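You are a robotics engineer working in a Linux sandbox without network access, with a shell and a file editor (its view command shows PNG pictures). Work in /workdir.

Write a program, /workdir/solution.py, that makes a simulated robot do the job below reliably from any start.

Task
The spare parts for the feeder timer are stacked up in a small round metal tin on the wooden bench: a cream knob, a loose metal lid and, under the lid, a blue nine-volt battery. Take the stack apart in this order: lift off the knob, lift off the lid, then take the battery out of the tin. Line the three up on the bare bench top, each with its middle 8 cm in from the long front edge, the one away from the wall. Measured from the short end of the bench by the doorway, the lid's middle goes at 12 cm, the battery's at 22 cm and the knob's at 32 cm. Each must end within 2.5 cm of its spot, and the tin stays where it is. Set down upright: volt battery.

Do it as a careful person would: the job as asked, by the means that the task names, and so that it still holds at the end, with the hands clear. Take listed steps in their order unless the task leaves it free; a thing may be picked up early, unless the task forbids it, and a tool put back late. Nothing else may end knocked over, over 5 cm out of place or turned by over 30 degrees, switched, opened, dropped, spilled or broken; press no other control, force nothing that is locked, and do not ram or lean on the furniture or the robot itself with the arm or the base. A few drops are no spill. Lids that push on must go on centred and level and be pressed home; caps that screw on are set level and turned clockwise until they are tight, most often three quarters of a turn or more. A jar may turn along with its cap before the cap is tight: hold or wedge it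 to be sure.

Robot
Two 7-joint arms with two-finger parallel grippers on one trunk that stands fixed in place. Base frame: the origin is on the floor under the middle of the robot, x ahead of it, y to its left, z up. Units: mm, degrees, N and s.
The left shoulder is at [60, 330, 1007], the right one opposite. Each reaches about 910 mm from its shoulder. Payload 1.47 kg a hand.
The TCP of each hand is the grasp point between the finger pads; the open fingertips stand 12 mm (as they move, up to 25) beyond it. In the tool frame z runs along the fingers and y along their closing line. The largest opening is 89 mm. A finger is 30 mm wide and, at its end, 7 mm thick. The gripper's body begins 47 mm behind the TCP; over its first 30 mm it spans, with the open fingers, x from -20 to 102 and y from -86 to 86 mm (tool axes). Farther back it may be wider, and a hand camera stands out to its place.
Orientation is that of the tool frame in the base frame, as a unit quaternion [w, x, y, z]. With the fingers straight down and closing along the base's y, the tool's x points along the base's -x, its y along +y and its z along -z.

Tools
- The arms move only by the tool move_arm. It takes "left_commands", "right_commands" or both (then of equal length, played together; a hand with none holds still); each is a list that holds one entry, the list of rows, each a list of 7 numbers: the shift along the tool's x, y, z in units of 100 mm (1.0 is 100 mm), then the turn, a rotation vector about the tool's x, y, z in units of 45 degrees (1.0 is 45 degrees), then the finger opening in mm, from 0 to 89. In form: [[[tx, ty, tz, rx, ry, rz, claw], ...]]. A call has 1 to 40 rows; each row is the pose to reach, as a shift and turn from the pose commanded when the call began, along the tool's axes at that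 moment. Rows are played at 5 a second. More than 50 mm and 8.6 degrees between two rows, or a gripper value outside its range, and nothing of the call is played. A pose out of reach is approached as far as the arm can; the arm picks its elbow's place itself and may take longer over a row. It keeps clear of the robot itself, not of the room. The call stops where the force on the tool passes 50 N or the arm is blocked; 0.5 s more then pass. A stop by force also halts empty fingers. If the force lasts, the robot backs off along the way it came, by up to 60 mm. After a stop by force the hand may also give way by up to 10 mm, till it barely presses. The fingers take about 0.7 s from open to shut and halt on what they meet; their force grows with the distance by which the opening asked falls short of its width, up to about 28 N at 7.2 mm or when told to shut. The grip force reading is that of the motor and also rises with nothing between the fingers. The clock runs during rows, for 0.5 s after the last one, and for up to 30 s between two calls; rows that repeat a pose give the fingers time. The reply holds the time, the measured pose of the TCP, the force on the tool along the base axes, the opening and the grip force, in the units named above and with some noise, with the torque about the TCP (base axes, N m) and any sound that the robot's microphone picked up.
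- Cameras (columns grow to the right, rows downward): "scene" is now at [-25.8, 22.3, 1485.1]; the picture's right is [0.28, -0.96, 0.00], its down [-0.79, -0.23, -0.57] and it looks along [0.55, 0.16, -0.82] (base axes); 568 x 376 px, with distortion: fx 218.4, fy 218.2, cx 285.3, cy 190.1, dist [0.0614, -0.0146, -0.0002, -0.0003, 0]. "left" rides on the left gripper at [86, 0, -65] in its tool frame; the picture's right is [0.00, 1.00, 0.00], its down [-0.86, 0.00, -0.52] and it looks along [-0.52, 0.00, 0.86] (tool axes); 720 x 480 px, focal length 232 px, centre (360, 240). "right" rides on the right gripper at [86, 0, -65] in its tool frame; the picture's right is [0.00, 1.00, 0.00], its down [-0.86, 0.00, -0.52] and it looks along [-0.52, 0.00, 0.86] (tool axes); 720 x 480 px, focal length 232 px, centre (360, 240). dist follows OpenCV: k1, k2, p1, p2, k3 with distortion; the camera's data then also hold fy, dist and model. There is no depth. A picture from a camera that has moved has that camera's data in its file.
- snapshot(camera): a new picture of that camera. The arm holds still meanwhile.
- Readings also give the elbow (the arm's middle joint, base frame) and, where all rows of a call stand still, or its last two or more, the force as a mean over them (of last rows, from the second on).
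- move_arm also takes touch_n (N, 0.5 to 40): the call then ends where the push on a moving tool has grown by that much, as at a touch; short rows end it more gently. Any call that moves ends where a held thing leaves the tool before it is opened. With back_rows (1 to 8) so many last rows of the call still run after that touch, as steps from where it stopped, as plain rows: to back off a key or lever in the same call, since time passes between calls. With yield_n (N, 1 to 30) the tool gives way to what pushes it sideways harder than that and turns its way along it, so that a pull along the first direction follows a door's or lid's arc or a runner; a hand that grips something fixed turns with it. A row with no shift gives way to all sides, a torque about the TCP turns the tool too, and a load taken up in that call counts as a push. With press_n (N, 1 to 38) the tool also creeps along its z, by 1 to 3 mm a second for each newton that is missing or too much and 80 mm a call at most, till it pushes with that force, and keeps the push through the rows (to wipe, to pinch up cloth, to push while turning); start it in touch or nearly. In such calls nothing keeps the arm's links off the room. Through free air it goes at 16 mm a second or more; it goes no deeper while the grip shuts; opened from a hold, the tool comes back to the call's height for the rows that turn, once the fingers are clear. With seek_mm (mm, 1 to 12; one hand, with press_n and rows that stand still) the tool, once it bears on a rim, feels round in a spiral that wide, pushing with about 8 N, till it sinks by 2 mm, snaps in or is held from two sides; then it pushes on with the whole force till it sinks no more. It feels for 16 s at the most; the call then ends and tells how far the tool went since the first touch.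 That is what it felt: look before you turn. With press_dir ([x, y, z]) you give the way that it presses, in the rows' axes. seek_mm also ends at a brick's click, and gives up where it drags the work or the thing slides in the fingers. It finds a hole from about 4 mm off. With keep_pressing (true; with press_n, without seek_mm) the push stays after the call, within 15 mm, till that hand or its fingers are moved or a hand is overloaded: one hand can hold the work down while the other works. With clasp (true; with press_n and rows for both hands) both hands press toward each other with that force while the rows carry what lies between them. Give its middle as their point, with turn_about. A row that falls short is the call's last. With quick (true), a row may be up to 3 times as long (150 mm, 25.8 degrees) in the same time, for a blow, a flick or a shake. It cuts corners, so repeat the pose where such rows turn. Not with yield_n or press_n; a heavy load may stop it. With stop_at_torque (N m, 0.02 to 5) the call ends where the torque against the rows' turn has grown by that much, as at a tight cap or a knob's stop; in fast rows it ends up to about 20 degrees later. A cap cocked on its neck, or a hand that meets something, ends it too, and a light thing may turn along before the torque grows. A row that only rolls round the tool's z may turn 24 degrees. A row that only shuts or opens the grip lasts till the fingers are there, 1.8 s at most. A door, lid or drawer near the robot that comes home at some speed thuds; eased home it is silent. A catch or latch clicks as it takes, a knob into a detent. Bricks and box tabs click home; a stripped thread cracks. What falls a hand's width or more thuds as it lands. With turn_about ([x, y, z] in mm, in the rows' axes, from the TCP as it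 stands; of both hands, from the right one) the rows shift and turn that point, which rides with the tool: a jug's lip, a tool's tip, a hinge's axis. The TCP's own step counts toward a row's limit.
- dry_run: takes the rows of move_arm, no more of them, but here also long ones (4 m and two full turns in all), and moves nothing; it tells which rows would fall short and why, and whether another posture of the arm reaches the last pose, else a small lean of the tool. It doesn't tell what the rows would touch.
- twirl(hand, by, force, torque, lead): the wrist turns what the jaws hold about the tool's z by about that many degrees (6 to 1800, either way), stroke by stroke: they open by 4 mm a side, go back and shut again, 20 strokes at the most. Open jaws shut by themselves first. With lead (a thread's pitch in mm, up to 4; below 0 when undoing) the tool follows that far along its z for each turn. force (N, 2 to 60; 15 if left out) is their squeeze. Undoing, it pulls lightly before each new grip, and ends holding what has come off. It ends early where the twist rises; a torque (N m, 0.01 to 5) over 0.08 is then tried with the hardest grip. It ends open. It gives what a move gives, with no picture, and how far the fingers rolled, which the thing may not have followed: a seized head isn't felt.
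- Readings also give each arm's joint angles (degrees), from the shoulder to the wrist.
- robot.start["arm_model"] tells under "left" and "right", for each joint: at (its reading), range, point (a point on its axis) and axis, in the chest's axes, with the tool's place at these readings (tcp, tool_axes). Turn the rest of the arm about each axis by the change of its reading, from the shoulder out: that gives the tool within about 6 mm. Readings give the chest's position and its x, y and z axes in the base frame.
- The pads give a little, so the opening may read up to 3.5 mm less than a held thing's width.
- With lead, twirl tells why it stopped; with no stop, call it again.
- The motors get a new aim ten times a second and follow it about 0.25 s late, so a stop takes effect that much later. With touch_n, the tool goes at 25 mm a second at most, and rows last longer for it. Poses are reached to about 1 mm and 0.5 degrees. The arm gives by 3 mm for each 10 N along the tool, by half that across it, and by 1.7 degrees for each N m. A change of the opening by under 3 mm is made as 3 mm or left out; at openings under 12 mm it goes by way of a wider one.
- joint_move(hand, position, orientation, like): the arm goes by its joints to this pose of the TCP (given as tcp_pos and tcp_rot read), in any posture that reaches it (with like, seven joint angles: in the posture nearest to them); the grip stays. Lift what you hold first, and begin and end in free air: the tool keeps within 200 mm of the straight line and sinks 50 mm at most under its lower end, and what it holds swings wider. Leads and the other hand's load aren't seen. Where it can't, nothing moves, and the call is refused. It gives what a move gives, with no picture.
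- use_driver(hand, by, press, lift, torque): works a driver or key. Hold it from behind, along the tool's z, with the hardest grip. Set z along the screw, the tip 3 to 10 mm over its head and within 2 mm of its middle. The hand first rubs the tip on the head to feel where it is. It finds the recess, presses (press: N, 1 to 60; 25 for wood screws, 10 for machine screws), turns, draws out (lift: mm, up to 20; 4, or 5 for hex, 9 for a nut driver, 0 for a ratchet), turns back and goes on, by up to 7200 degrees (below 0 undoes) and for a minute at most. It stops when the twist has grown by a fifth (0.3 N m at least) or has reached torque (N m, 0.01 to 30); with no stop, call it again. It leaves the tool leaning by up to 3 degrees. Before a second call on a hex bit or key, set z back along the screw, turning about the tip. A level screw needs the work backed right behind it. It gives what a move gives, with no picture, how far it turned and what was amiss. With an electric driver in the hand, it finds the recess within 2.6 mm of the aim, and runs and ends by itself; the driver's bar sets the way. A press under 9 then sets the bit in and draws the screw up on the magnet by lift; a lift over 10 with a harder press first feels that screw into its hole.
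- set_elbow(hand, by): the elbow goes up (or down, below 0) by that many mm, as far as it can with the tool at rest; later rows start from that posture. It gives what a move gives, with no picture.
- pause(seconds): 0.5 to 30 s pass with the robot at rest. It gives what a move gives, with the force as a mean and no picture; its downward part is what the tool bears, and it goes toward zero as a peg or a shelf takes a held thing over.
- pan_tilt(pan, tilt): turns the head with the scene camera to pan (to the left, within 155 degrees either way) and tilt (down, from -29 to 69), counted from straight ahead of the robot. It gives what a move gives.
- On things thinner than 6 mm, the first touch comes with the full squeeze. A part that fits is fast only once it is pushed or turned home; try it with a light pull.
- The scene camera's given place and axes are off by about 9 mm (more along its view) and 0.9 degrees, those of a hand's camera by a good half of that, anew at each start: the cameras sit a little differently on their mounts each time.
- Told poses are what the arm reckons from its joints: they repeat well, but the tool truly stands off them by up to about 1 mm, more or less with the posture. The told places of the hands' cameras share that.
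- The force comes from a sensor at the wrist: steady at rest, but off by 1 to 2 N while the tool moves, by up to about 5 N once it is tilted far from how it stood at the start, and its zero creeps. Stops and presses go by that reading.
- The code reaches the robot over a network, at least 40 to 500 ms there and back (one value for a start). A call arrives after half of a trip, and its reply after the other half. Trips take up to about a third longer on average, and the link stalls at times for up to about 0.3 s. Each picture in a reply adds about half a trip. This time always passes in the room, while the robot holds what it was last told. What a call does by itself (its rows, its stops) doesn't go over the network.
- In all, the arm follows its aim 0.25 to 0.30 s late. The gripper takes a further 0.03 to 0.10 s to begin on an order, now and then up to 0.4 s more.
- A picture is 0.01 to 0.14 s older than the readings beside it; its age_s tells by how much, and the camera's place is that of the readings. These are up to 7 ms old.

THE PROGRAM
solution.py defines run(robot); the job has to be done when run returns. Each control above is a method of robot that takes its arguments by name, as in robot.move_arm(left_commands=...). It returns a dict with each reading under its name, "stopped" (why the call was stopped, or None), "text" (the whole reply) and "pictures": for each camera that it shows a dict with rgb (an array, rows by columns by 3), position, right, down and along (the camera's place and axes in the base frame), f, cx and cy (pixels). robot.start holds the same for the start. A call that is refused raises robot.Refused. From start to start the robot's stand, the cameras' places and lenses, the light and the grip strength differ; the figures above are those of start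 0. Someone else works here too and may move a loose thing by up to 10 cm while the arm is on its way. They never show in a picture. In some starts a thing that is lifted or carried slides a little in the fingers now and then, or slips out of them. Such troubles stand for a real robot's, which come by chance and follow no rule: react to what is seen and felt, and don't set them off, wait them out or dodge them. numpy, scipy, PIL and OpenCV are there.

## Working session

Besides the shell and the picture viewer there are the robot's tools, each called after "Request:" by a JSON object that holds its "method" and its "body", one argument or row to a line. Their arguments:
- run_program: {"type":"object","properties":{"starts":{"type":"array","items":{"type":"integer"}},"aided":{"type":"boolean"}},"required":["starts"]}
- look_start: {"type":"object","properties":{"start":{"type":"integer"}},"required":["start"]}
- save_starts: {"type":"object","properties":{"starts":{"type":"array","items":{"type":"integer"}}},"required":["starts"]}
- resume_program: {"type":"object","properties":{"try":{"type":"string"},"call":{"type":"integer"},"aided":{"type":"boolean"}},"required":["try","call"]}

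Start 0 reads:
t: 0.0
left_tcp_pos: [332.8, 205.9, 1127.0]
left_tcp_rot: [0.0, 0.001, 1.0, 0.0]
left_wrist_force: [0.0, 0.0, 0.0]
left_torque: [0.0, 0.0, 0.0]
left_width: 88.8
left_grasp_force: 0.1
left_joint angles: [51.3, -35.2, -17.4, 120.1, -10.0, 93.8, -143.8]
left_elbow: [-8.1, 440.1, 1274.9]
right_tcp_pos: [376.4, -110.1, 1168.3]
right_tcp_rot: [0.0, 0.001, 1.0, 0.0]
right_wrist_force: [0.0, 0.0, 0.0]
right_torque: [0.0, 0.0, 0.0]
right_width: 88.8
right_grasp_force: 0.0
right_joint angles: [55.6, -15.5, -16.6, 98.9, -4.4, 96.0, -140.8]
right_elbow: [54.9, -363.3, 1303.0]
chest position: [-0.0, -0.0, 1006.9]
chest axes: [[1.0, -0.0002, 0.0], [0.0002, 1.0, 0.0], [0.0, 0.0, 1.0]]
head pan, tilt: [16.4, 55.0]
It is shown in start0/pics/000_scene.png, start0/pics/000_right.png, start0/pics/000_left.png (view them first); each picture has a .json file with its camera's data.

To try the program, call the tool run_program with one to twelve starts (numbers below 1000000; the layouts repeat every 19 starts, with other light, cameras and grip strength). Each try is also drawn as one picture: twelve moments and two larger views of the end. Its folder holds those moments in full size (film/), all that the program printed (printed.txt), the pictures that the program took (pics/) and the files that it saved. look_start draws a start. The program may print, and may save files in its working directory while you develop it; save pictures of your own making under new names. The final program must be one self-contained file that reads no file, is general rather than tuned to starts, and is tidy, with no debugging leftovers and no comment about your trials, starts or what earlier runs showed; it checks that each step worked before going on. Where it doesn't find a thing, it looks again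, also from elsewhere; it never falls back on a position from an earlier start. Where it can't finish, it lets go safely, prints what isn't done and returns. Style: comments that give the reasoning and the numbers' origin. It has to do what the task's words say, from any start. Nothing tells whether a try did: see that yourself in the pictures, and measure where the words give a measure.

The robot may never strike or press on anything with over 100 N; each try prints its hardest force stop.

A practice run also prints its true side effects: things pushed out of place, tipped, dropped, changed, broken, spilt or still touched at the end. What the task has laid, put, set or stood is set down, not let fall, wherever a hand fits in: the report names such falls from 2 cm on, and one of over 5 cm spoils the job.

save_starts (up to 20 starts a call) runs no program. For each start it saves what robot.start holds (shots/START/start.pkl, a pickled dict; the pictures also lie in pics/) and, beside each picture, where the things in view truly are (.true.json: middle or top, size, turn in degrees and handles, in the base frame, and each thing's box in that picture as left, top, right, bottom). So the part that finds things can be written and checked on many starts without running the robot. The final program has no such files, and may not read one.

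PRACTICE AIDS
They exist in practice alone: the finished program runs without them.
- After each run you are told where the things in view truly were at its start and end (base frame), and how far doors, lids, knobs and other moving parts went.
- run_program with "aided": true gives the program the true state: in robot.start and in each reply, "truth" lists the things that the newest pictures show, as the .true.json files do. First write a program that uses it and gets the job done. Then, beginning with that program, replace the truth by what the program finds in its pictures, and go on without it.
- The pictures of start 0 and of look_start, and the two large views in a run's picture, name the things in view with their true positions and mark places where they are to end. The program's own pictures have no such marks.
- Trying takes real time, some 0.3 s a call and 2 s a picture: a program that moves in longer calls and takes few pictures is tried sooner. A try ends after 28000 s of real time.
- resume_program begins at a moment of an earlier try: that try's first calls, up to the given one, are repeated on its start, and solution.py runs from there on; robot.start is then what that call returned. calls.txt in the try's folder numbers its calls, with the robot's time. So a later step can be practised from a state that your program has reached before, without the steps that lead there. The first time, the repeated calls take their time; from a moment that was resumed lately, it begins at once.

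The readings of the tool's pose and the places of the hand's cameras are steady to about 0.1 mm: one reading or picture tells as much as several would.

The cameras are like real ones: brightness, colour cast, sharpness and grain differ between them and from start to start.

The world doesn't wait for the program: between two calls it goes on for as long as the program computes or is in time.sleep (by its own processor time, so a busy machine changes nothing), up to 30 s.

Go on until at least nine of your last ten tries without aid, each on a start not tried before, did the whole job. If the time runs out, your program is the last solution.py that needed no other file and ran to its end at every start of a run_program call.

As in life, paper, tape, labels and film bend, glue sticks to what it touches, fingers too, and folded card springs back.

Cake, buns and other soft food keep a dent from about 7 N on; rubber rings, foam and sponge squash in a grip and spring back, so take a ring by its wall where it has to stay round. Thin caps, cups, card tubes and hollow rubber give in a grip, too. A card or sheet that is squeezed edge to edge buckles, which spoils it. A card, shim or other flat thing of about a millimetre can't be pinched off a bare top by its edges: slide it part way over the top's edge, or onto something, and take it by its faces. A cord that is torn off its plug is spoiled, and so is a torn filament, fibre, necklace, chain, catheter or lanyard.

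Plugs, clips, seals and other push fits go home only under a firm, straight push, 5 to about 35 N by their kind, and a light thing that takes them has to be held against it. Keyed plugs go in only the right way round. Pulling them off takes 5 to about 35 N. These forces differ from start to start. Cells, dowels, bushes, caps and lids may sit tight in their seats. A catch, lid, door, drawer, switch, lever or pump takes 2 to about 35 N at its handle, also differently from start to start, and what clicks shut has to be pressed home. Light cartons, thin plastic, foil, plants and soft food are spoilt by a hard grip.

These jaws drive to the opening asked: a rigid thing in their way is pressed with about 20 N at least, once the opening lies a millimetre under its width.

```bash
cd /workdir; ls -laR . | head -60; cat start0/pics/*.json; python3 -c "import sys,numpy,scipy,cv2;print(sys.version,numpy.__version__,scipy.__version__,cv2.__version__)"; nproc; free -g
```

```text
.:
total 16
drwxr-xr-x  4 agent agent 4096 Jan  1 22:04 .
drwxr-xr-x 22 root  root  4096 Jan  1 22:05 ..
drwxr-xr-x  2 agent agent 4096 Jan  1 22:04 pics
drwxr-xr-x  3 agent agent 4096 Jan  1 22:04 start0

./pics:
total 8
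drwxr-xr-x 2 agent agent 4096 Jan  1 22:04 .
drwxr-xr-x 4 agent agent 4096 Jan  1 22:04 ..

./start0:
total 12
drwxr-xr-x 3 agent agent 4096 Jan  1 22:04 .
drwxr-xr-x 4 agent agent 4096 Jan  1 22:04 ..
drwxr-xr-x 2 agent agent 4096 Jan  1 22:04 pics

./start0/pics:
total 1408
drwxr-xr-x 2 agent agent   4096 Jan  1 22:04 .
drwxr-xr-x 3 agent agent   4096 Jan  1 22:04 ..
-rw-r--r-- 1 agent agent    194 Jan  1  1970 000_left.json
-rw-r--r-- 1 agent agent 619765 Jan  1  1970 000_left.png
-rw-r--r-- 1 agent agent    192 Jan  1  1970 000_right.json
-rw-r--r-- 1 agent agent 469014 Jan  1  1970 000_right.png
-rw-r--r-- 1 agent agent    272 Jan  1  1970 000_scene.json
-rw-r--r-- 1 agent agent 325848 Jan  1  1970 000_scene.png
{"position": [245.8, 205.1, 1192.3], "right": [0.0018, 1.0, -0.0012], "down": [0.8569, -0.001, 0.5154], "along": [0.5154, -0.0018, -0.8569], "f": 232.0, "cx": 360.0, "cy": 240.0, "age_s": 0.049}{"position": [289.7, -111.5, 1233.7], "right": [0.0007, 1.0, -0.0011], "down": [0.8571, 0.0, 0.5152], "along": [0.5152, -0.0013, -0.8571], "f": 232.0, "cx": 360.0, "cy": 240.0, "age_s": 0.027}{"position": [-25.8, 22.3, 1485.1], "right": [0.2818, -0.9595, 0.0], "down": [-0.7862, -0.2309, -0.5732], "along": [0.55, 0.1615, -0.8194], "f": 218.4, "cx": 285.3, "cy": 190.1, "fy": 218.2, "dist": [0.0614, -0.0146, -0.0002, -0.0003, 0], "model": "radial", "age_s": 0.03}3.13.15 (main, Aug  5 2026, 12:25:43) [GCC 15.3.0] 2.3.5 1.16.1 4.12.0
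2
               total        used        free      shared  buff/cache   available
Mem:               3           0           3           0           0           3
Swap:              0           0           0
```

View /workdir/start0/pics/000_scene.png

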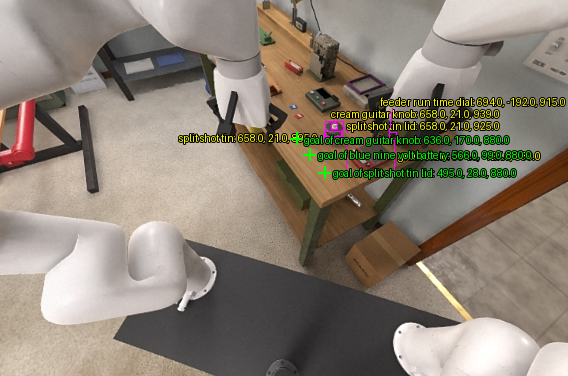

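View /workdir/start0/pics/000_right.png

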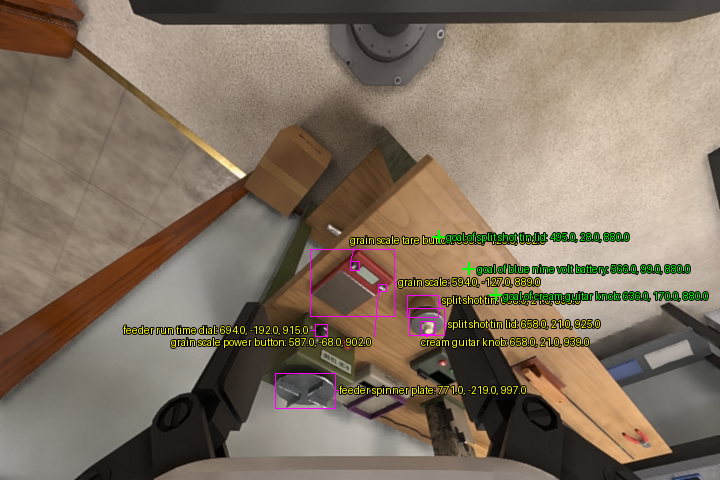

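View /workdir/start0/pics/000_left.png

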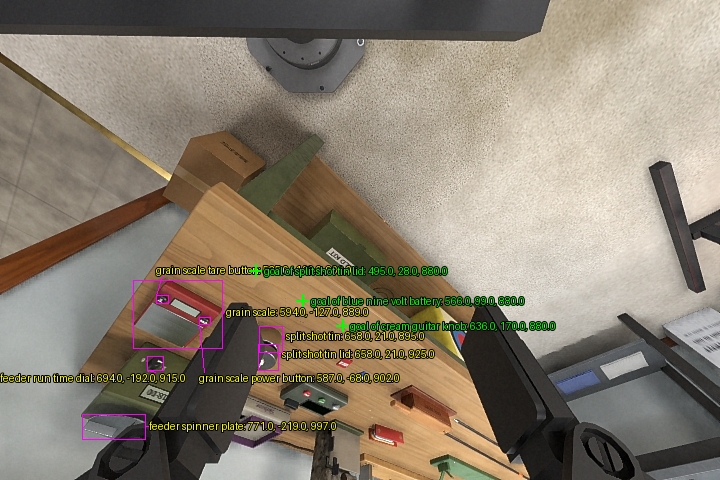

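Request:
{"method": "save_starts", "body": {
  "starts": [0,1,2,3,4,5,6,7,8,9,10,11,12,13,14,15,16,17,18]
}}

```text
shots/0: start.pkl, pics/000_scene.true.json, pics/000_right.true.json, pics/000_left.true.json
shots/1: start.pkl, pics/000_scene.true.json, pics/000_right.true.json, pics/000_left.true.json
shots/2: start.pkl, pics/000_scene.true.json, pics/000_right.true.json, pics/000_left.true.json
shots/3: start.pkl, pics/000_scene.true.json, pics/000_right.true.json, pics/000_left.true.json
shots/4: start.pkl, pics/000_scene.true.json, pics/000_right.true.json, pics/000_left.true.json
shots/5: start.pkl, pics/000_scene.true.json, pics/000_right.true.json, pics/000_left.true.json
shots/6: start.pkl, pics/000_scene.true.json, pics/000_right.true.json, pics/000_left.true.json
shots/7: start.pkl, pics/000_scene.true.json, pics/000_right.true.json, pics/000_left.true.json
shots/8: start.pkl, pics/000_scene.true.json, pics/000_right.true.json, pics/000_left.true.json
shots/9: start.pkl, pics/000_scene.true.json, pics/000_right.true.json, pics/000_left.true.json
shots/10: start.pkl, pics/000_scene.true.json, pics/000_right.true.json, pics/000_left.true.json
shots/11: start.pkl, pics/000_scene.true.json, pics/000_right.true.json, pics/000_left.true.json
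shots/12: start.pkl, pics/000_scene.true.json, pics/000_right.true.json, pics/000_left.true.json
shots/13: start.pkl, pics/000_scene.true.json, pics/000_right.true.json, pics/000_left.true.json
shots/14: start.pkl, pics/000_scene.true.json, pics/000_right.true.json, pics/000_left.true.json
shots/15: start.pkl, pics/000_scene.true.json, pics/000_right.true.json, pics/000_left.true.json
shots/16: start.pkl, pics/000_scene.true.json, pics/000_right.true.json, pics/000_left.true.json
shots/17: start.pkl, pics/000_scene.true.json, pics/000_right.true.json, pics/000_left.true.json
shots/18: start.pkl, pics/000_scene.true.json, pics/000_right.true.json, pics/000_left.true.json
```

```bash
cd /workdir; ls shots/0 shots/0/pics; cat shots/0/pics/000_right.true.json; echo; cat shots/0/pics/000_scene.true.json; python3 -c "
import pickle,pprint
s=pickle.load(open('shots/0/start.pkl','rb'))
for k,v in s.items():
    if k=='pictures':
        for c,p in v.items(): print(c,{a:(b if a!='rgb' else b.shape) for a,b in p.items()})
    else: print(k, repr(v))
"
```

```text
shots/0:
pics
start.pkl

shots/0/pics:
000_left.json
000_left.png
000_left.true.json
000_right.json
000_right.png
000_right.true.json
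000_scene.json
000_scene.png
000_scene.true.json
{"time_s": 0.0, "things": [{"name": "cream guitar knob", "centre": [658.0, 21.0, 939.0], "size": [22.0, 22.0, 15.0], "yaw": 45.0, "tilt": 0, "foot_top_z": [932.0, 947.0], "box": [421, 321, 434, 334]}, {"name": "archery bench", "top": [1146.0, 339.0, 880.0], "size": [1560.0, 600.0], "yaw": 45.0}, {"name": "split shot tin lid", "centre": [658.0, 21.0, 925.0], "size": [66.0, 66.0, 13.0], "yaw": 45.0, "tilt": 0, "foot_top_z": [919.0, 932.0], "box": [409, 308, 444, 335]}, {"name": "split shot tin", "centre": [658.0, 21.0, 895.0], "size": [60.0, 60.0, 30.0], "yaw": 45.0, "tilt": 0, "foot_top_z": [880.0, 910.0], "box": [407, 295, 438, 317]}, {"name": "grain scale tare button", "centre": [535.0, -120.0, 902.0], "handles": [[535.0, -120.0, 905.0]], "moves": "slides", "axis": [0.0, 0.0, -1.0], "now": -0.0, "shut_open": [0.0, 3.0], "box": [350, 261, 359, 270]}, {"name": "grain scale power button", "centre": [587.0, -68.0, 902.0], "handles": [[587.0, -68.0, 905.0]], "moves": "slides", "axis": [0.0, 0.0, -1.0], "now": -0.0, "shut_open": [0.0, 3.0], "box": [378, 284, 386, 291]}, {"name": "grain scale", "centre": [594.0, -127.0, 889.0], "size": [100.0, 140.0, 19.0], "yaw": -135.0, "tilt": 0, "foot_top_z": [880.0, 899.0], "box": [310, 249, 394, 316]}, {"name": "feeder run time dial", "centre": [694.0, -192.0, 915.0], "handles": [[692.0, -190.0, 915.0]], "moves": "turns", "axis": [0.71, -0.71, 0.0], "pivot": [700.0, -198.0, 915.0], "now": 0.0, "shut_open": [0.0, 180.0], "box": [315, 324, 327, 336]}, {"name": "feeder spinner plate", "centre": [771.0, -219.0, 997.0], "moves": "turns", "axis": [0.0, 0.0, 1.0], "pivot": [771.0, -219.0, 990.0], "now": 0.0, "shut_open": [0.0, 360.0], "box": [275, 373, 335, 408]}]}
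{"time_s": 0.0, "things": [{"name": "cream guitar knob", "centre": [658.0, 21.0, 939.0], "size": [22.0, 22.0, 15.0], "yaw": 45.0, "tilt": 0, "foot_top_z": [932.0, 947.0], "box": [331, 123, 337, 129]}, {"name": "archery bench", "top": [1146.0, 339.0, 880.0], "size": [1560.0, 600.0], "yaw": 45.0}, {"name": "split shot tin lid", "centre": [658.0, 21.0, 925.0], "size": [66.0, 66.0, 13.0], "yaw": 45.0, "tilt": 0, "foot_top_z": [919.0, 932.0], "box": [325, 121, 343, 136]}, {"name": "split shot tin", "centre": [658.0, 21.0, 895.0], "size": [60.0, 60.0, 30.0], "yaw": 45.0, "tilt": 0, "foot_top_z": [880.0, 910.0], "box": [324, 131, 341, 143]}, {"name": "grain scale tare button", "centre": [535.0, -120.0, 902.0], "handles": [[535.0, -120.0, 905.0]], "moves": "slides", "axis": [0.0, 0.0, -1.0], "now": -0.0, "shut_open": [0.0, 3.0]}, {"name": "grain scale power button", "centre": [587.0, -68.0, 902.0], "handles": [[587.0, -68.0, 905.0]], "moves": "slides", "axis": [0.0, 0.0, -1.0], "now": -0.0, "shut_open": [0.0, 3.0]}, {"name": "grain scale", "centre": [594.0, -127.0, 889.0], "size": [100.0, 140.0, 19.0], "yaw": -135.0, "tilt": 0, "foot_top_z": [880.0, 899.0], "box": [346, 140, 394, 173]}, {"name": "feeder run time dial", "centre": [694.0, -192.0, 915.0], "handles": [[692.0, -190.0, 915.0]], "moves": "turns", "axis": [0.71, -0.71, 0.0], "pivot": [700.0, -198.0, 915.0], "now": 0.0, "shut_open": [0.0, 180.0], "box": [389, 132, 396, 138]}, {"name": "feeder spinner plate", "centre": [771.0, -219.0, 997.0], "moves": "turns", "axis": [0.0, 0.0, 1.0], "pivot": [771.0, -219.0, 990.0], "now": 0.0, "shut_open": [0.0, 360.0]}]}stopped None
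text 't: 0.0\nleft_tcp_pos: [332.8, 205.9, 1127.0]\nleft_tcp_rot: [0.0, 0.001, 1.0, 0.0]\nleft_wrist_force: [0.0, 0.0, 0.0]\nleft_torque: [0.0, 0.0, 0.0]\nleft_width: 88.8\nleft_grasp_force: 0.1\nleft_joint angles: [51.3, -35.2, -17.4, 120.1, -10.0, 93.8, -143.8]\nleft_elbow: [-8.1, 440.1, 1274.9]\nright_tcp_pos: [376.4, -110.1, 1168.3]\nright_tcp_rot: [0.0, 0.001, 1.0, 0.0]\nright_wrist_force: [0.0, 0.0, 0.0]\nright_torque: [0.0, 0.0, 0.0]\nright_width: 88.8\nright_grasp_force: 0.0\nright_joint angles: [55.6, -15.5, -16.6, 98.9, -4.4, 96.0, -140.8]\nright_elbow: [54.9, -363.3, 1303.0]\nchest position: [-0.0, -0.0, 1006.9]\nchest axes: [[1.0, -0.0002, 0.0], [0.0002, 1.0, 0.0], [0.0, 0.0, 1.0]]\nhead pan, tilt: [16.4, 55.0]'
t 0.0
left_tcp_pos [332.8, 205.9, 1127.0]
left_tcp_rot [0.0, 0.001, 1.0, 0.0]
left_wrist_force [0.0, 0.0, 0.0]
left_torque [0.0, 0.0, 0.0]
left_width 88.8
left_grasp_force 0.1
left_joint angles [51.3, -35.2, -17.4, 120.1, -10.0, 93.8, -143.8]
left_elbow [-8.1, 440.1, 1274.9]
right_tcp_pos [376.4, -110.1, 1168.3]
right_tcp_rot [0.0, 0.001, 1.0, 0.0]
right_wrist_force [0.0, 0.0, 0.0]
right_torque [0.0, 0.0, 0.0]
right_width 88.8
right_grasp_force 0.0
right_joint angles [55.6, -15.5, -16.6, 98.9, -4.4, 96.0, -140.8]
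right_elbow [54.9, -363.3, 1303.0]
chest position [-0.0, -0.0, 1006.9]
chest axes [[1.0, -0.0002, 0.0], [0.0002, 1.0, 0.0], [0.0, 0.0, 1.0]]
head pan, tilt [16.4, 55.0]
scene {'position': array([ -25.8,   22.3, 1485.1]), 'right': array([ 0.2818, -0.9595,  0.    ]), 'down': array([-0.7862, -0.2309, -0.5732]), 'along': array([ 0.55  ,  0.1615, -0.8194]), 'f': 218.4, 'cx': 285.3, 'cy': 190.1, 'fy': 218.2, 'dist': array([ 0.0614, -0.0146, -0.0002, -0.0003,  0.    ]), 'model': 'radial', 'age_s': 0.03, 'rgb': (376, 568, 3)}
right {'position': array([ 289.7, -111.5, 1233.7]), 'right': array([ 7.0e-04,  1.0e+00, -1.1e-03]), 'down': array([0.8571, 0.    , 0.5152]), 'along': array([ 0.5152, -0.0013, -0.8571]), 'f': 232.0, 'cx': 360.0, 'cy': 240.0, 'age_s': 0.027, 'rgb': (480, 720, 3)}
left {'position': array([ 245.8,  205.1, 1192.3]), 'right': array([ 0.0018,  1.    , -0.0012]), 'down': array([ 0.8569, -0.001 ,  0.5154]), 'along': array([ 0.5154, -0.0018, -0.8569]), 'f': 232.0, 'cx': 360.0, 'cy': 240.0, 'age_s': 0.049, 'rgb': (480, 720, 3)}
arm_model {'left': {'at': [51.33, -35.19, -17.41, 120.14, -9.96, 93.77, -143.81], 'range': [[-175.0, 175.0], [-116.0, 118.0], [-175.0, 175.0], [-3.0, 181.0], [-175.0, 175.0], [-95.0, 178.0], [-175.0, 175.0]], 'point': [[60.0, 330.0, 0.0], [60.0, 330.0, 0.0], [-45.5, 461.9, 239.4], [-7.7, 439.7, 268.3], [271.7, 251.1, 366.9], [271.7, 251.1, 366.9], [332.9, 206.1, 269.8]], 'axis': [[0.0, 0.0, -1.0], [0.7808, 0.6248, 0.0], [0.3601, -0.45, -0.8172], [0.5923, 0.7871, -0.1724], [-0.8042, 0.5908, -0.0653], [0.5921, 0.8059, 0.0002], [0.0002, -0.0004, 1.0]], 'slides': [False, False, False, False, False, False, False], 'tcp': [332.9, 206.2, 120.0], 'tool_axes': [[-1.0, 0.0019, 0.0002], [0.0019, 1.0, 0.0004], [-0.0002, 0.0004, -1.0]]}, 'right': {'at': [55.63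, -15.52, -16.64, 98.9, -4.37, 95.99, -140.84], 'range': [[-175.0, 175.0], [-116.0, 118.0], [-175.0, 175.0], [-3.0, 181.0], [-175.0, 175.0], [-95.0, 178.0], [-175.0, 175.0]], 'point': [[60.0, -330.0, 0.0], [60.0, -330.0, 0.0], [15.8, -394.7, 282.3], [55.5, -363.2, 295.8], [317.4, -158.0, 408.3], [317.4, -158.0, 408.3], [376.3, -110.0, 311.3]], 'axis': [[0.0, 0.0, 1.0], [-0.8255, 0.5645, 0.0], [-0.151, -0.2208, 0.9636], [-0.6351, 0.7686, 0.0766], [0.7718, 0.6273, 0.1041], [-0.6308, 0.7759, 0.0009], [-0.0007, 0.0006, -1.0]], 'slides': [False, False, False, False, False, False, False], 'tcp': [376.2, -109.9, 161.5], 'tool_axes': [[-1.0, 0.0008, 0.0007], [0.0008, 1.0, 0.0006], [-0.0007, 0.0006, -1.0]]}}
```

```bash
cd /workdir; cat > summ.py <<'E'
import json,pickle,numpy as np,sys
for s in map(int,sys.argv[1:]):
    th={}
    for c in ('scene','left','right'):
        for t in json.load(open(f'shots/{s}/pics/000_{c}.true.json'))['things']:
            th.setdefault(t['name'],t)
    st=pickle.load(open(f'shots/{s}/start.pkl','rb'))
    b=th['archery bench']; a=np.radians(b['yaw']); u=np.array([np.cos(a),np.sin(a)]); v=np.array([-u[1],u[0]])
    c=np.array(b['top'][:2])-u*b['size'][0]/2+v*b['size'][1]/2
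    print(s,'bench',b['top'],b['size'],b['yaw'],'corner',c.round(),'L',st['left_tcp_pos'],'R',st['right_tcp_pos'],st['head pan, tilt'], st['chest position'])
    for n,t in th.items():
        if 'bench' in n or 'button' in n or 'feeder' in n: continue
        p=np.array(t['centre'][:2])-c
        print('    ',n,t['centre'],t.get('size'),t.get('yaw'),t.get('tilt'),t.get('foot_top_z'),'uv',round(p@u),round(-p@v))
E
python3 summ.py $(seq 0 18)
```

```text
0 bench [1146.0, 339.0, 880.0] [1560.0, 600.0] 45.0 corner [382.  -0.] L [332.8, 205.9, 1127.0] R [376.4, -110.1, 1168.3] [16.4, 55.0] [-0.0, -0.0, 1006.9]
     cream guitar knob [658.0, 21.0, 939.0] [22.0, 22.0, 15.0] 45.0 0 [932.0, 947.0] uv 210 180
     split shot tin lid [658.0, 21.0, 925.0] [66.0, 66.0, 13.0] 45.0 0 [919.0, 932.0] uv 210 180
     split shot tin [658.0, 21.0, 895.0] [60.0, 60.0, 30.0] 45.0 0 [880.0, 910.0] uv 210 180
     grain scale [594.0, -127.0, 889.0] [100.0, 140.0, 19.0] -135.0 0 [880.0, 899.0] uv 60 239
1 bench [1040.0, 304.0, 880.0] [1560.0, 600.0] 45.0 corner [276. -35.] L [349.6, 176.7, 1162.6] R [367.9, -135.7, 1153.1] [-3.2, 62.3] [0.0, -0.0, 1006.8]
     cream guitar knob [552.0, -14.0, 939.0] [22.0, 22.0, 15.0] 45.0 0 [932.0, 947.0] uv 210 180
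     split shot tin lid [552.0, -14.0, 925.0] [66.0, 66.0, 13.0] 45.0 0 [919.0, 932.0] uv 210 180
     split shot tin [552.0, -14.0, 895.0] [60.0, 60.0, 30.0] 45.0 0 [880.0, 910.0] uv 210 180
     grain scale [488.0, -163.0, 889.0] [100.0, 140.0, 19.0] -135.0 0 [880.0, 899.0] uv 59 240
     red memory card [642.0, 139.0, 881.0] [24.0, 3.0, 32.0] -125.0 90 [880.0, 883.0] uv 382 135
     blue memory card [695.0, 178.0, 881.0] [24.0, 3.0, 32.0] -145.0 90 [880.0, 883.0] uv 447 145
2 bench [1075.0, 339.0, 880.0] [1560.0, 600.0] 45.0 corner [311.  -0.] L [353.5, 168.4, 1111.9] R [378.5, -102.2, 1179.7] [8.0, 55.5] [0.2, -0.0, 1007.0]
     cream guitar knob [587.0, 21.0, 939.0] [22.0, 22.0, 15.0] 45.0 0 [932.0, 947.0] uv 210 180
     split shot tin lid [587.0, 21.0, 925.0] [66.0, 66.0, 13.0] 45.0 0 [919.0, 932.0] uv 210 180
     blue nine volt battery [587.0, 21.0, 906.0] [26.0, 17.0, 45.0] 45.0 0 [884.0, 929.0] uv 210 180
     split shot tin [587.0, 21.0, 895.0] [60.0, 60.0, 30.0] 45.0 0 [880.0, 910.0] uv 210 180
     grain scale [523.0, -127.0, 889.0] [100.0, 140.0, 19.0] -135.0 0 [880.0, 899.0] uv 60 239
     red memory card [678.0, 175.0, 881.0] [24.0, 3.0, 32.0] -125.0 90 [880.0, 883.0] uv 383 135
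     blue memory card [730.0, 213.0, 881.0] [24.0, 3.0, 32.0] -145.0 90 [880.0, 883.0] uv 447 145
3 bench [1110.0, 304.0, 880.0] [1560.0, 600.0] 45.0 corner [346. -35.] L [367.8, 134.8, 1141.7] R [353.5, -169.2, 1169.6] [20.4, 55.4] [0.1, 0.1, 1006.9]
     cream guitar knob [622.0, -14.0, 939.0] [22.0, 22.0, 15.0] 45.0 0 [932.0, 947.0] uv 210 180
     split shot tin lid [622.0, -14.0, 925.0] [66.0, 66.0, 13.0] 45.0 0 [919.0, 932.0] uv 210 180
     blue nine volt battery [622.0, -14.0, 906.0] [26.0, 17.0, 45.0] 45.0 0 [884.0, 929.0] uv 210 180
     split shot tin [622.0, -14.0, 895.0] [60.0, 60.0, 30.0] 45.0 0 [880.0, 910.0] uv 210 180
     grain scale [559.0, -163.0, 889.0] [100.0, 140.0, 19.0] -135.0 0 [880.0, 899.0] uv 60 241
     red memory card [713.0, 139.0, 881.0] [24.0, 3.0, 32.0] -125.0 90 [880.0, 883.0] uv 383 136
4 bench [1146.0, 339.0, 880.0] [1560.0, 600.0] 45.0 corner [382.  -0.] L [395.2, 241.7, 1193.5] R [372.5, -121.0, 1125.1] [12.4, 41.4] [-0.1, -0.0, 1007.1]
     cream guitar knob [658.0, 21.0, 939.0] [22.0, 22.0, 15.0] 45.0 0 [932.0, 947.0] uv 210 180
     split shot tin lid [658.0, 21.0, 925.0] [66.0, 66.0, 13.0] 45.0 0 [919.0, 932.0] uv 210 180
     blue nine volt battery [658.0, 21.0, 906.0] [26.0, 17.0, 45.0] 45.0 0 [884.0, 929.0] uv 210 180
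     split shot tin [658.0, 21.0, 895.0] [60.0, 60.0, 30.0] 45.0 0 [880.0, 910.0] uv 210 180
     grain scale [594.0, -127.0, 889.0] [100.0, 140.0, 19.0] -135.0 0 [880.0, 899.0] uv 60 239
5 bench [1040.0, 304.0, 880.0] [1560.0, 600.0] 45.0 corner [276. -35.] L [366.2, 138.8, 1182.8] R [372.1, -123.2, 1134.6] [-1.7, 50.8] [-0.1, 0.0, 1007.1]
     cream guitar knob [552.0, -14.0, 939.0] [22.0, 22.0, 15.0] 45.0 0 [932.0, 947.0] uv 210 180
     split shot tin lid [552.0, -14.0, 925.0] [66.0, 66.0, 13.0] 45.0 0 [919.0, 932.0] uv 210 180
     split shot tin [552.0, -14.0, 895.0] [60.0, 60.0, 30.0] 45.0 0 [880.0, 910.0] uv 210 180
     grain scale [488.0, -163.0, 889.0] [100.0, 140.0, 19.0] -135.0 0 [880.0, 899.0] uv 59 240
     red memory card [642.0, 139.0, 881.0] [24.0, 3.0, 32.0] -125.0 90 [880.0, 883.0] uv 382 135
     blue memory card [695.0, 178.0, 881.0] [24.0, 3.0, 32.0] -145.0 90 [880.0, 883.0] uv 447 145
6 bench [1075.0, 339.0, 880.0] [1560.0, 600.0] 45.0 corner [311.  -0.] L [343.6, 187.7, 1154.0] R [375.1, -112.5, 1146.5] [2.7, 45.4] [-0.0, -0.1, 1007.3]
     cream guitar knob [587.0, 21.0, 939.0] [22.0, 22.0, 15.0] 45.0 0 [932.0, 947.0] uv 210 180
     split shot tin lid [587.0, 21.0, 925.0] [66.0, 66.0, 13.0] 45.0 0 [919.0, 932.0] uv 210 180
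     blue nine volt battery [587.0, 21.0, 906.0] [26.0, 17.0, 45.0] 45.0 0 [884.0, 929.0] uv 210 180
     split shot tin [587.0, 21.0, 895.0] [60.0, 60.0, 30.0] 45.0 0 [880.0, 910.0] uv 210 180
     grain scale [523.0, -127.0, 889.0] [100.0, 140.0, 19.0] -135.0 0 [880.0, 899.0] uv 60 239
     red memory card [678.0, 175.0, 881.0] [24.0, 3.0, 32.0] -125.0 90 [880.0, 883.0] uv 383 135
7 bench [1110.0, 304.0, 880.0] [1560.0, 600.0] 45.0 corner [346. -35.] L [336.7, 200.3, 1178.6] R [374.6, -114.3, 1120.5] [7.5, 53.0] [-0.0, -0.1, 1007.0]
     cream guitar knob [622.0, -14.0, 939.0] [22.0, 22.0, 15.0] 45.0 0 [932.0, 947.0] uv 210 180
     split shot tin lid [622.0, -14.0, 925.0] [66.0, 66.0, 13.0] 45.0 0 [919.0, 932.0] uv 210 180
     blue nine volt battery [622.0, -14.0, 906.0] [26.0, 17.0, 45.0] 45.0 0 [884.0, 929.0] uv 210 180
     split shot tin [622.0, -14.0, 895.0] [60.0, 60.0, 30.0] 45.0 0 [880.0, 910.0] uv 210 180
     grain scale [559.0, -163.0, 889.0] [100.0, 140.0, 19.0] -135.0 0 [880.0, 899.0] uv 60 241
8 bench [1146.0, 339.0, 880.0] [1560.0, 600.0] 45.0 corner [382.  -0.] L [342.8, 190.1, 1207.4] R [379.7, -95.0, 1132.1] [-10.9, 52.9] [-0.2, -0.1, 1006.9]
     cream guitar knob [658.0, 21.0, 939.0] [22.0, 22.0, 15.0] 45.0 0 [932.0, 947.0] uv 210 180
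     split shot tin lid [658.0, 21.0, 925.0] [66.0, 66.0, 13.0] 45.0 0 [919.0, 932.0] uv 210 180
     blue nine volt battery [658.0, 21.0, 906.0] [26.0, 17.0, 45.0] 45.0 0 [884.0, 929.0] uv 210 180
     split shot tin [658.0, 21.0, 895.0] [60.0, 60.0, 30.0] 45.0 0 [880.0, 910.0] uv 210 180
     grain scale [594.0, -127.0, 889.0] [100.0, 140.0, 19.0] -135.0 0 [880.0, 899.0] uv 60 239
9 bench [1040.0, 304.0, 880.0] [1560.0, 600.0] 45.0 corner [276. -35.] L [365.8, 139.5, 1123.9] R [366.7, -137.2, 1215.9] [8.2, 59.2] [0.2, -0.0, 1007.0]
     cream guitar knob [552.0, -14.0, 939.0] [22.0, 22.0, 15.0] 45.0 0 [932.0, 947.0] uv 210 180
     split shot tin lid [552.0, -14.0, 925.0] [66.0, 66.0, 13.0] 45.0 0 [919.0, 932.0] uv 210 180
     blue nine volt battery [552.0, -14.0, 906.0] [26.0, 17.0, 45.0] 45.0 0 [884.0, 929.0] uv 210 180
     split shot tin [552.0, -14.0, 895.0] [60.0, 60.0, 30.0] 45.0 0 [880.0, 910.0] uv 210 180
     grain scale [488.0, -163.0, 889.0] [100.0, 140.0, 19.0] -135.0 0 [880.0, 899.0] uv 59 240
     red memory card [642.0, 139.0, 881.0] [24.0, 3.0, 32.0] -125.0 90 [880.0, 883.0] uv 382 135
     blue memory card [695.0, 178.0, 881.0] [24.0, 3.0, 32.0] -145.0 90 [880.0, 883.0] uv 447 145
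10 bench [1075.0, 339.0, 880.0] [1560.0, 600.0] 45.0 corner [311.  -0.] L [356.4, 162.1, 1184.0] R [378.0, -101.7, 1165.7] [-14.0, 50.0] [0.1, 0.0, 1007.2]
     cream guitar knob [587.0, 21.0, 939.0] [22.0, 22.0, 15.0] 45.0 0 [932.0, 947.0] uv 210 180
     split shot tin lid [587.0, 21.0, 925.0] [66.0, 66.0, 13.0] 45.0 0 [919.0, 932.0] uv 210 180
     split shot tin [587.0, 21.0, 895.0] [60.0, 60.0, 30.0] 45.0 0 [880.0, 910.0] uv 210 180
     grain scale [523.0, -127.0, 889.0] [100.0, 140.0, 19.0] -135.0 0 [880.0, 899.0] uv 60 239
     red memory card [678.0, 175.0, 881.0] [24.0, 3.0, 32.0] -125.0 90 [880.0, 883.0] uv 383 135
11 bench [1110.0, 304.0, 880.0] [1560.0, 600.0] 45.0 corner [346. -35.] L [359.0, 156.5, 1153.3] R [376.2, -108.1, 1169.0] [14.0, 48.3] [0.1, -0.1, 1007.1]
     cream guitar knob [622.0, -14.0, 939.0] [22.0, 22.0, 15.0] 45.0 0 [932.0, 947.0] uv 210 180
     split shot tin lid [622.0, -14.0, 925.0] [66.0, 66.0, 13.0] 45.0 0 [919.0, 932.0] uv 210 180
     blue nine volt battery [622.0, -14.0, 906.0] [26.0, 17.0, 45.0] 45.0 0 [884.0, 929.0] uv 210 180
     split shot tin [622.0, -14.0, 895.0] [60.0, 60.0, 30.0] 45.0 0 [880.0, 910.0] uv 210 180
     grain scale [559.0, -163.0, 889.0] [100.0, 140.0, 19.0] -135.0 0 [880.0, 899.0] uv 60 241
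     red memory card [713.0, 139.0, 881.0] [24.0, 3.0, 32.0] -125.0 90 [880.0, 883.0] uv 383 136
12 bench [1146.0, 339.0, 880.0] [1560.0, 600.0] 45.0 corner [382.  -0.] L [328.6, 213.0, 1158.0] R [367.6, -135.7, 1198.6] [-4.6, 46.5] [0.0, 0.2, 1007.1]
     cream guitar knob [658.0, 21.0, 939.0] [22.0, 22.0, 15.0] 45.0 0 [932.0, 947.0] uv 210 180
     split shot tin lid [658.0, 21.0, 925.0] [66.0, 66.0, 13.0] 45.0 0 [919.0, 932.0] uv 210 180
     blue nine volt battery [658.0, 21.0, 906.0] [26.0, 17.0, 45.0] 45.0 0 [884.0, 929.0] uv 210 180
     split shot tin [658.0, 21.0, 895.0] [60.0, 60.0, 30.0] 45.0 0 [880.0, 910.0] uv 210 180
     grain scale [594.0, -127.0, 889.0] [100.0, 140.0, 19.0] -135.0 0 [880.0, 899.0] uv 60 239
13 bench [1040.0, 304.0, 880.0] [1560.0, 600.0] 45.0 corner [276. -35.] L [398.3, 235.7, 1198.0] R [363.8, -144.7, 1185.4] [6.2, 47.4] [0.1, 0.1, 1006.9]
     cream guitar knob [552.0, -14.0, 939.0] [22.0, 22.0, 15.0] 45.0 0 [932.0, 947.0] uv 210 180
     split shot tin lid [552.0, -14.0, 925.0] [66.0, 66.0, 13.0] 45.0 0 [919.0, 932.0] uv 210 180
     split shot tin [552.0, -14.0, 895.0] [60.0, 60.0, 30.0] 45.0 0 [880.0, 910.0] uv 210 180
     grain scale [488.0, -163.0, 889.0] [100.0, 140.0, 19.0] -135.0 0 [880.0, 899.0] uv 59 240
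     red memory card [642.0, 139.0, 881.0] [24.0, 3.0, 32.0] -125.0 90 [880.0, 883.0] uv 382 135
     pink trail tape roll [764.0, -226.0, 1312.0] [72.0, 72.0, 25.0] -133.0 0 [1300.0, 1325.0] uv 210 480
     blue memory card [695.0, 178.0, 881.0] [24.0, 3.0, 32.0] -145.0 90 [880.0, 883.0] uv 447 145
14 bench [1075.0, 339.0, 880.0] [1560.0, 600.0] 45.0 corner [311.  -0.] L [354.2, 167.8, 1188.3] R [376.3, -107.1, 1116.9] [16.4, 43.5] [0.1, 0.0, 1006.9]
     cream guitar knob [587.0, 21.0, 939.0] [22.0, 22.0, 15.0] 45.0 0 [932.0, 947.0] uv 210 180
     split shot tin lid [587.0, 21.0, 925.0] [66.0, 66.0, 13.0] 45.0 0 [919.0, 932.0] uv 210 180
     blue nine volt battery [587.0, 21.0, 906.0] [26.0, 17.0, 45.0] 45.0 0 [884.0, 929.0] uv 210 180
     split shot tin [587.0, 21.0, 895.0] [60.0, 60.0, 30.0] 45.0 0 [880.0, 910.0] uv 210 180
     grain scale [523.0, -127.0, 889.0] [100.0, 140.0, 19.0] -135.0 0 [880.0, 899.0] uv 60 239
     orange trail tape roll [735.0, -254.0, 1312.0] [72.0, 72.0, 25.0] -134.0 0 [1300.0, 1325.0] uv 120 479
     red memory card [678.0, 175.0, 881.0] [24.0, 3.0, 32.0] -125.0 90 [880.0, 883.0] uv 383 135
15 bench [1110.0, 304.0, 880.0] [1560.0, 600.0] 45.0 corner [346. -35.] L [346.8, 181.5, 1180.5] R [369.5, -128.4, 1185.8] [10.4, 44.9] [-0.1, 0.3, 1007.0]
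     cream guitar knob [622.0, -14.0, 939.0] [22.0, 22.0, 15.0] 45.0 0 [932.0, 947.0] uv 210 180
     split shot tin lid [622.0, -14.0, 925.0] [66.0, 66.0, 13.0] 45.0 0 [919.0, 932.0] uv 210 180
     split shot tin [622.0, -14.0, 895.0] [60.0, 60.0, 30.0] 45.0 0 [880.0, 910.0] uv 210 180
     grain scale [559.0, -163.0, 889.0] [100.0, 140.0, 19.0] -135.0 0 [880.0, 899.0] uv 60 241
16 bench [1040.0, 304.0, 880.0] [1560.0, 600.0] 45.0 corner [276. -35.] L [358.3, 157.8, 1121.3] R [378.2, -99.8, 1127.7] [21.6, 48.6] [-0.1, 0.0, 1007.0]
     cream guitar knob [552.0, -14.0, 939.0] [22.0, 22.0, 15.0] 45.0 0 [932.0, 947.0] uv 210 180
     split shot tin lid [552.0, -14.0, 925.0] [66.0, 66.0, 13.0] 45.0 0 [919.0, 932.0] uv 210 180
     blue nine volt battery [552.0, -14.0, 906.0] [26.0, 17.0, 45.0] 45.0 0 [884.0, 929.0] uv 210 180
     split shot tin [552.0, -14.0, 895.0] [60.0, 60.0, 30.0] 45.0 0 [880.0, 910.0] uv 210 180
     grain scale [488.0, -163.0, 889.0] [100.0, 140.0, 19.0] -135.0 0 [880.0, 899.0] uv 59 240
     red memory card [642.0, 139.0, 881.0] [24.0, 3.0, 32.0] -125.0 90 [880.0, 883.0] uv 382 135
     blue memory card [695.0, 178.0, 881.0] [24.0, 3.0, 32.0] -145.0 90 [880.0, 883.0] uv 447 145
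17 bench [1075.0, 339.0, 880.0] [1560.0, 600.0] 45.0 corner [311.  -0.] L [354.4, 167.2, 1126.5] R [378.5, -99.5, 1118.0] [1.1, 56.3] [-0.0, -0.0, 1007.1]
     cream guitar knob [587.0, 21.0, 939.0] [22.0, 22.0, 15.0] 45.0 0 [932.0, 947.0] uv 210 180
     split shot tin lid [587.0, 21.0, 925.0] [66.0, 66.0, 13.0] 45.0 0 [919.0, 932.0] uv 210 180
     blue nine volt battery [587.0, 21.0, 906.0] [26.0, 17.0, 45.0] 45.0 0 [884.0, 929.0] uv 210 180
     split shot tin [587.0, 21.0, 895.0] [60.0, 60.0, 30.0] 45.0 0 [880.0, 910.0] uv 210 180
     grain scale [523.0, -127.0, 889.0] [100.0, 140.0, 19.0] -135.0 0 [880.0, 899.0] uv 60 239
     red memory card [678.0, 175.0, 881.0] [24.0, 3.0, 32.0] -125.0 90 [880.0, 883.0] uv 383 135
18 bench [1110.0, 304.0, 880.0] [1560.0, 600.0] 45.0 corner [346. -35.] L [344.6, 186.1, 1110.1] R [353.5, -168.5, 1119.5] [3.6, 56.1] [-0.2, -0.0, 1006.8]
     cream guitar knob [622.0, -14.0, 939.0] [22.0, 22.0, 15.0] 45.0 0 [932.0, 947.0] uv 210 180
     split shot tin lid [622.0, -14.0, 925.0] [66.0, 66.0, 13.0] 45.0 0 [919.0, 932.0] uv 210 180
     blue nine volt battery [622.0, -14.0, 906.0] [26.0, 17.0, 45.0] 45.0 0 [884.0, 929.0] uv 210 180
     split shot tin [622.0, -14.0, 895.0] [60.0, 60.0, 30.0] 45.0 0 [880.0, 910.0] uv 210 180
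     grain scale [559.0, -163.0, 889.0] [100.0, 140.0, 19.0] -135.0 0 [880.0, 899.0] uv 60 241
     red memory card [713.0, 139.0, 881.0] [24.0, 3.0, 32.0] -125.0 90 [880.0, 883.0] uv 383 136
```

```bash
cd /workdir; cat > mont.py <<'E'
import sys,cv2,numpy as np
def mont(files,cols,out,scale=1.0,labels=None):
    ims=[cv2.imread(f) if isinstance(f,str) else f for f in files]
    ims=[cv2.resize(i,None,fx=scale,fy=scale,interpolation=cv2.INTER_AREA if scale<1 else cv2.INTER_CUBIC) for i in ims]
    h=max(i.shape[0] for i in ims);w=max(i.shape[1] for i in ims)
    rows=(len(ims)+cols-1)//cols
    M=np.zeros((rows*h,cols*w,3),np.uint8)
    for k,i in enumerate(ims):
        r,c=divmod(k,cols);M[r*h:r*h+i.shape[0],c*w:c*w+i.shape[1]]=i
        if labels: cv2.putText(M,str(labels[k]),(c*w+4,r*h+18),0,0.6,(0,255,255),2)
    cv2.imwrite(out,M)
E
mkdir -p v; python3 -c "
from mont import mont
mont([f'shots/{s}/pics/000_scene.png' for s in range(19)],4,'v/scene.png',0.8,list(range(19)))
mont([f'shots/{s}/pics/000_right.png' for s in range(19)],4,'v/right.png',0.65,list(range(19)))
"
```

```text
(no output)
```

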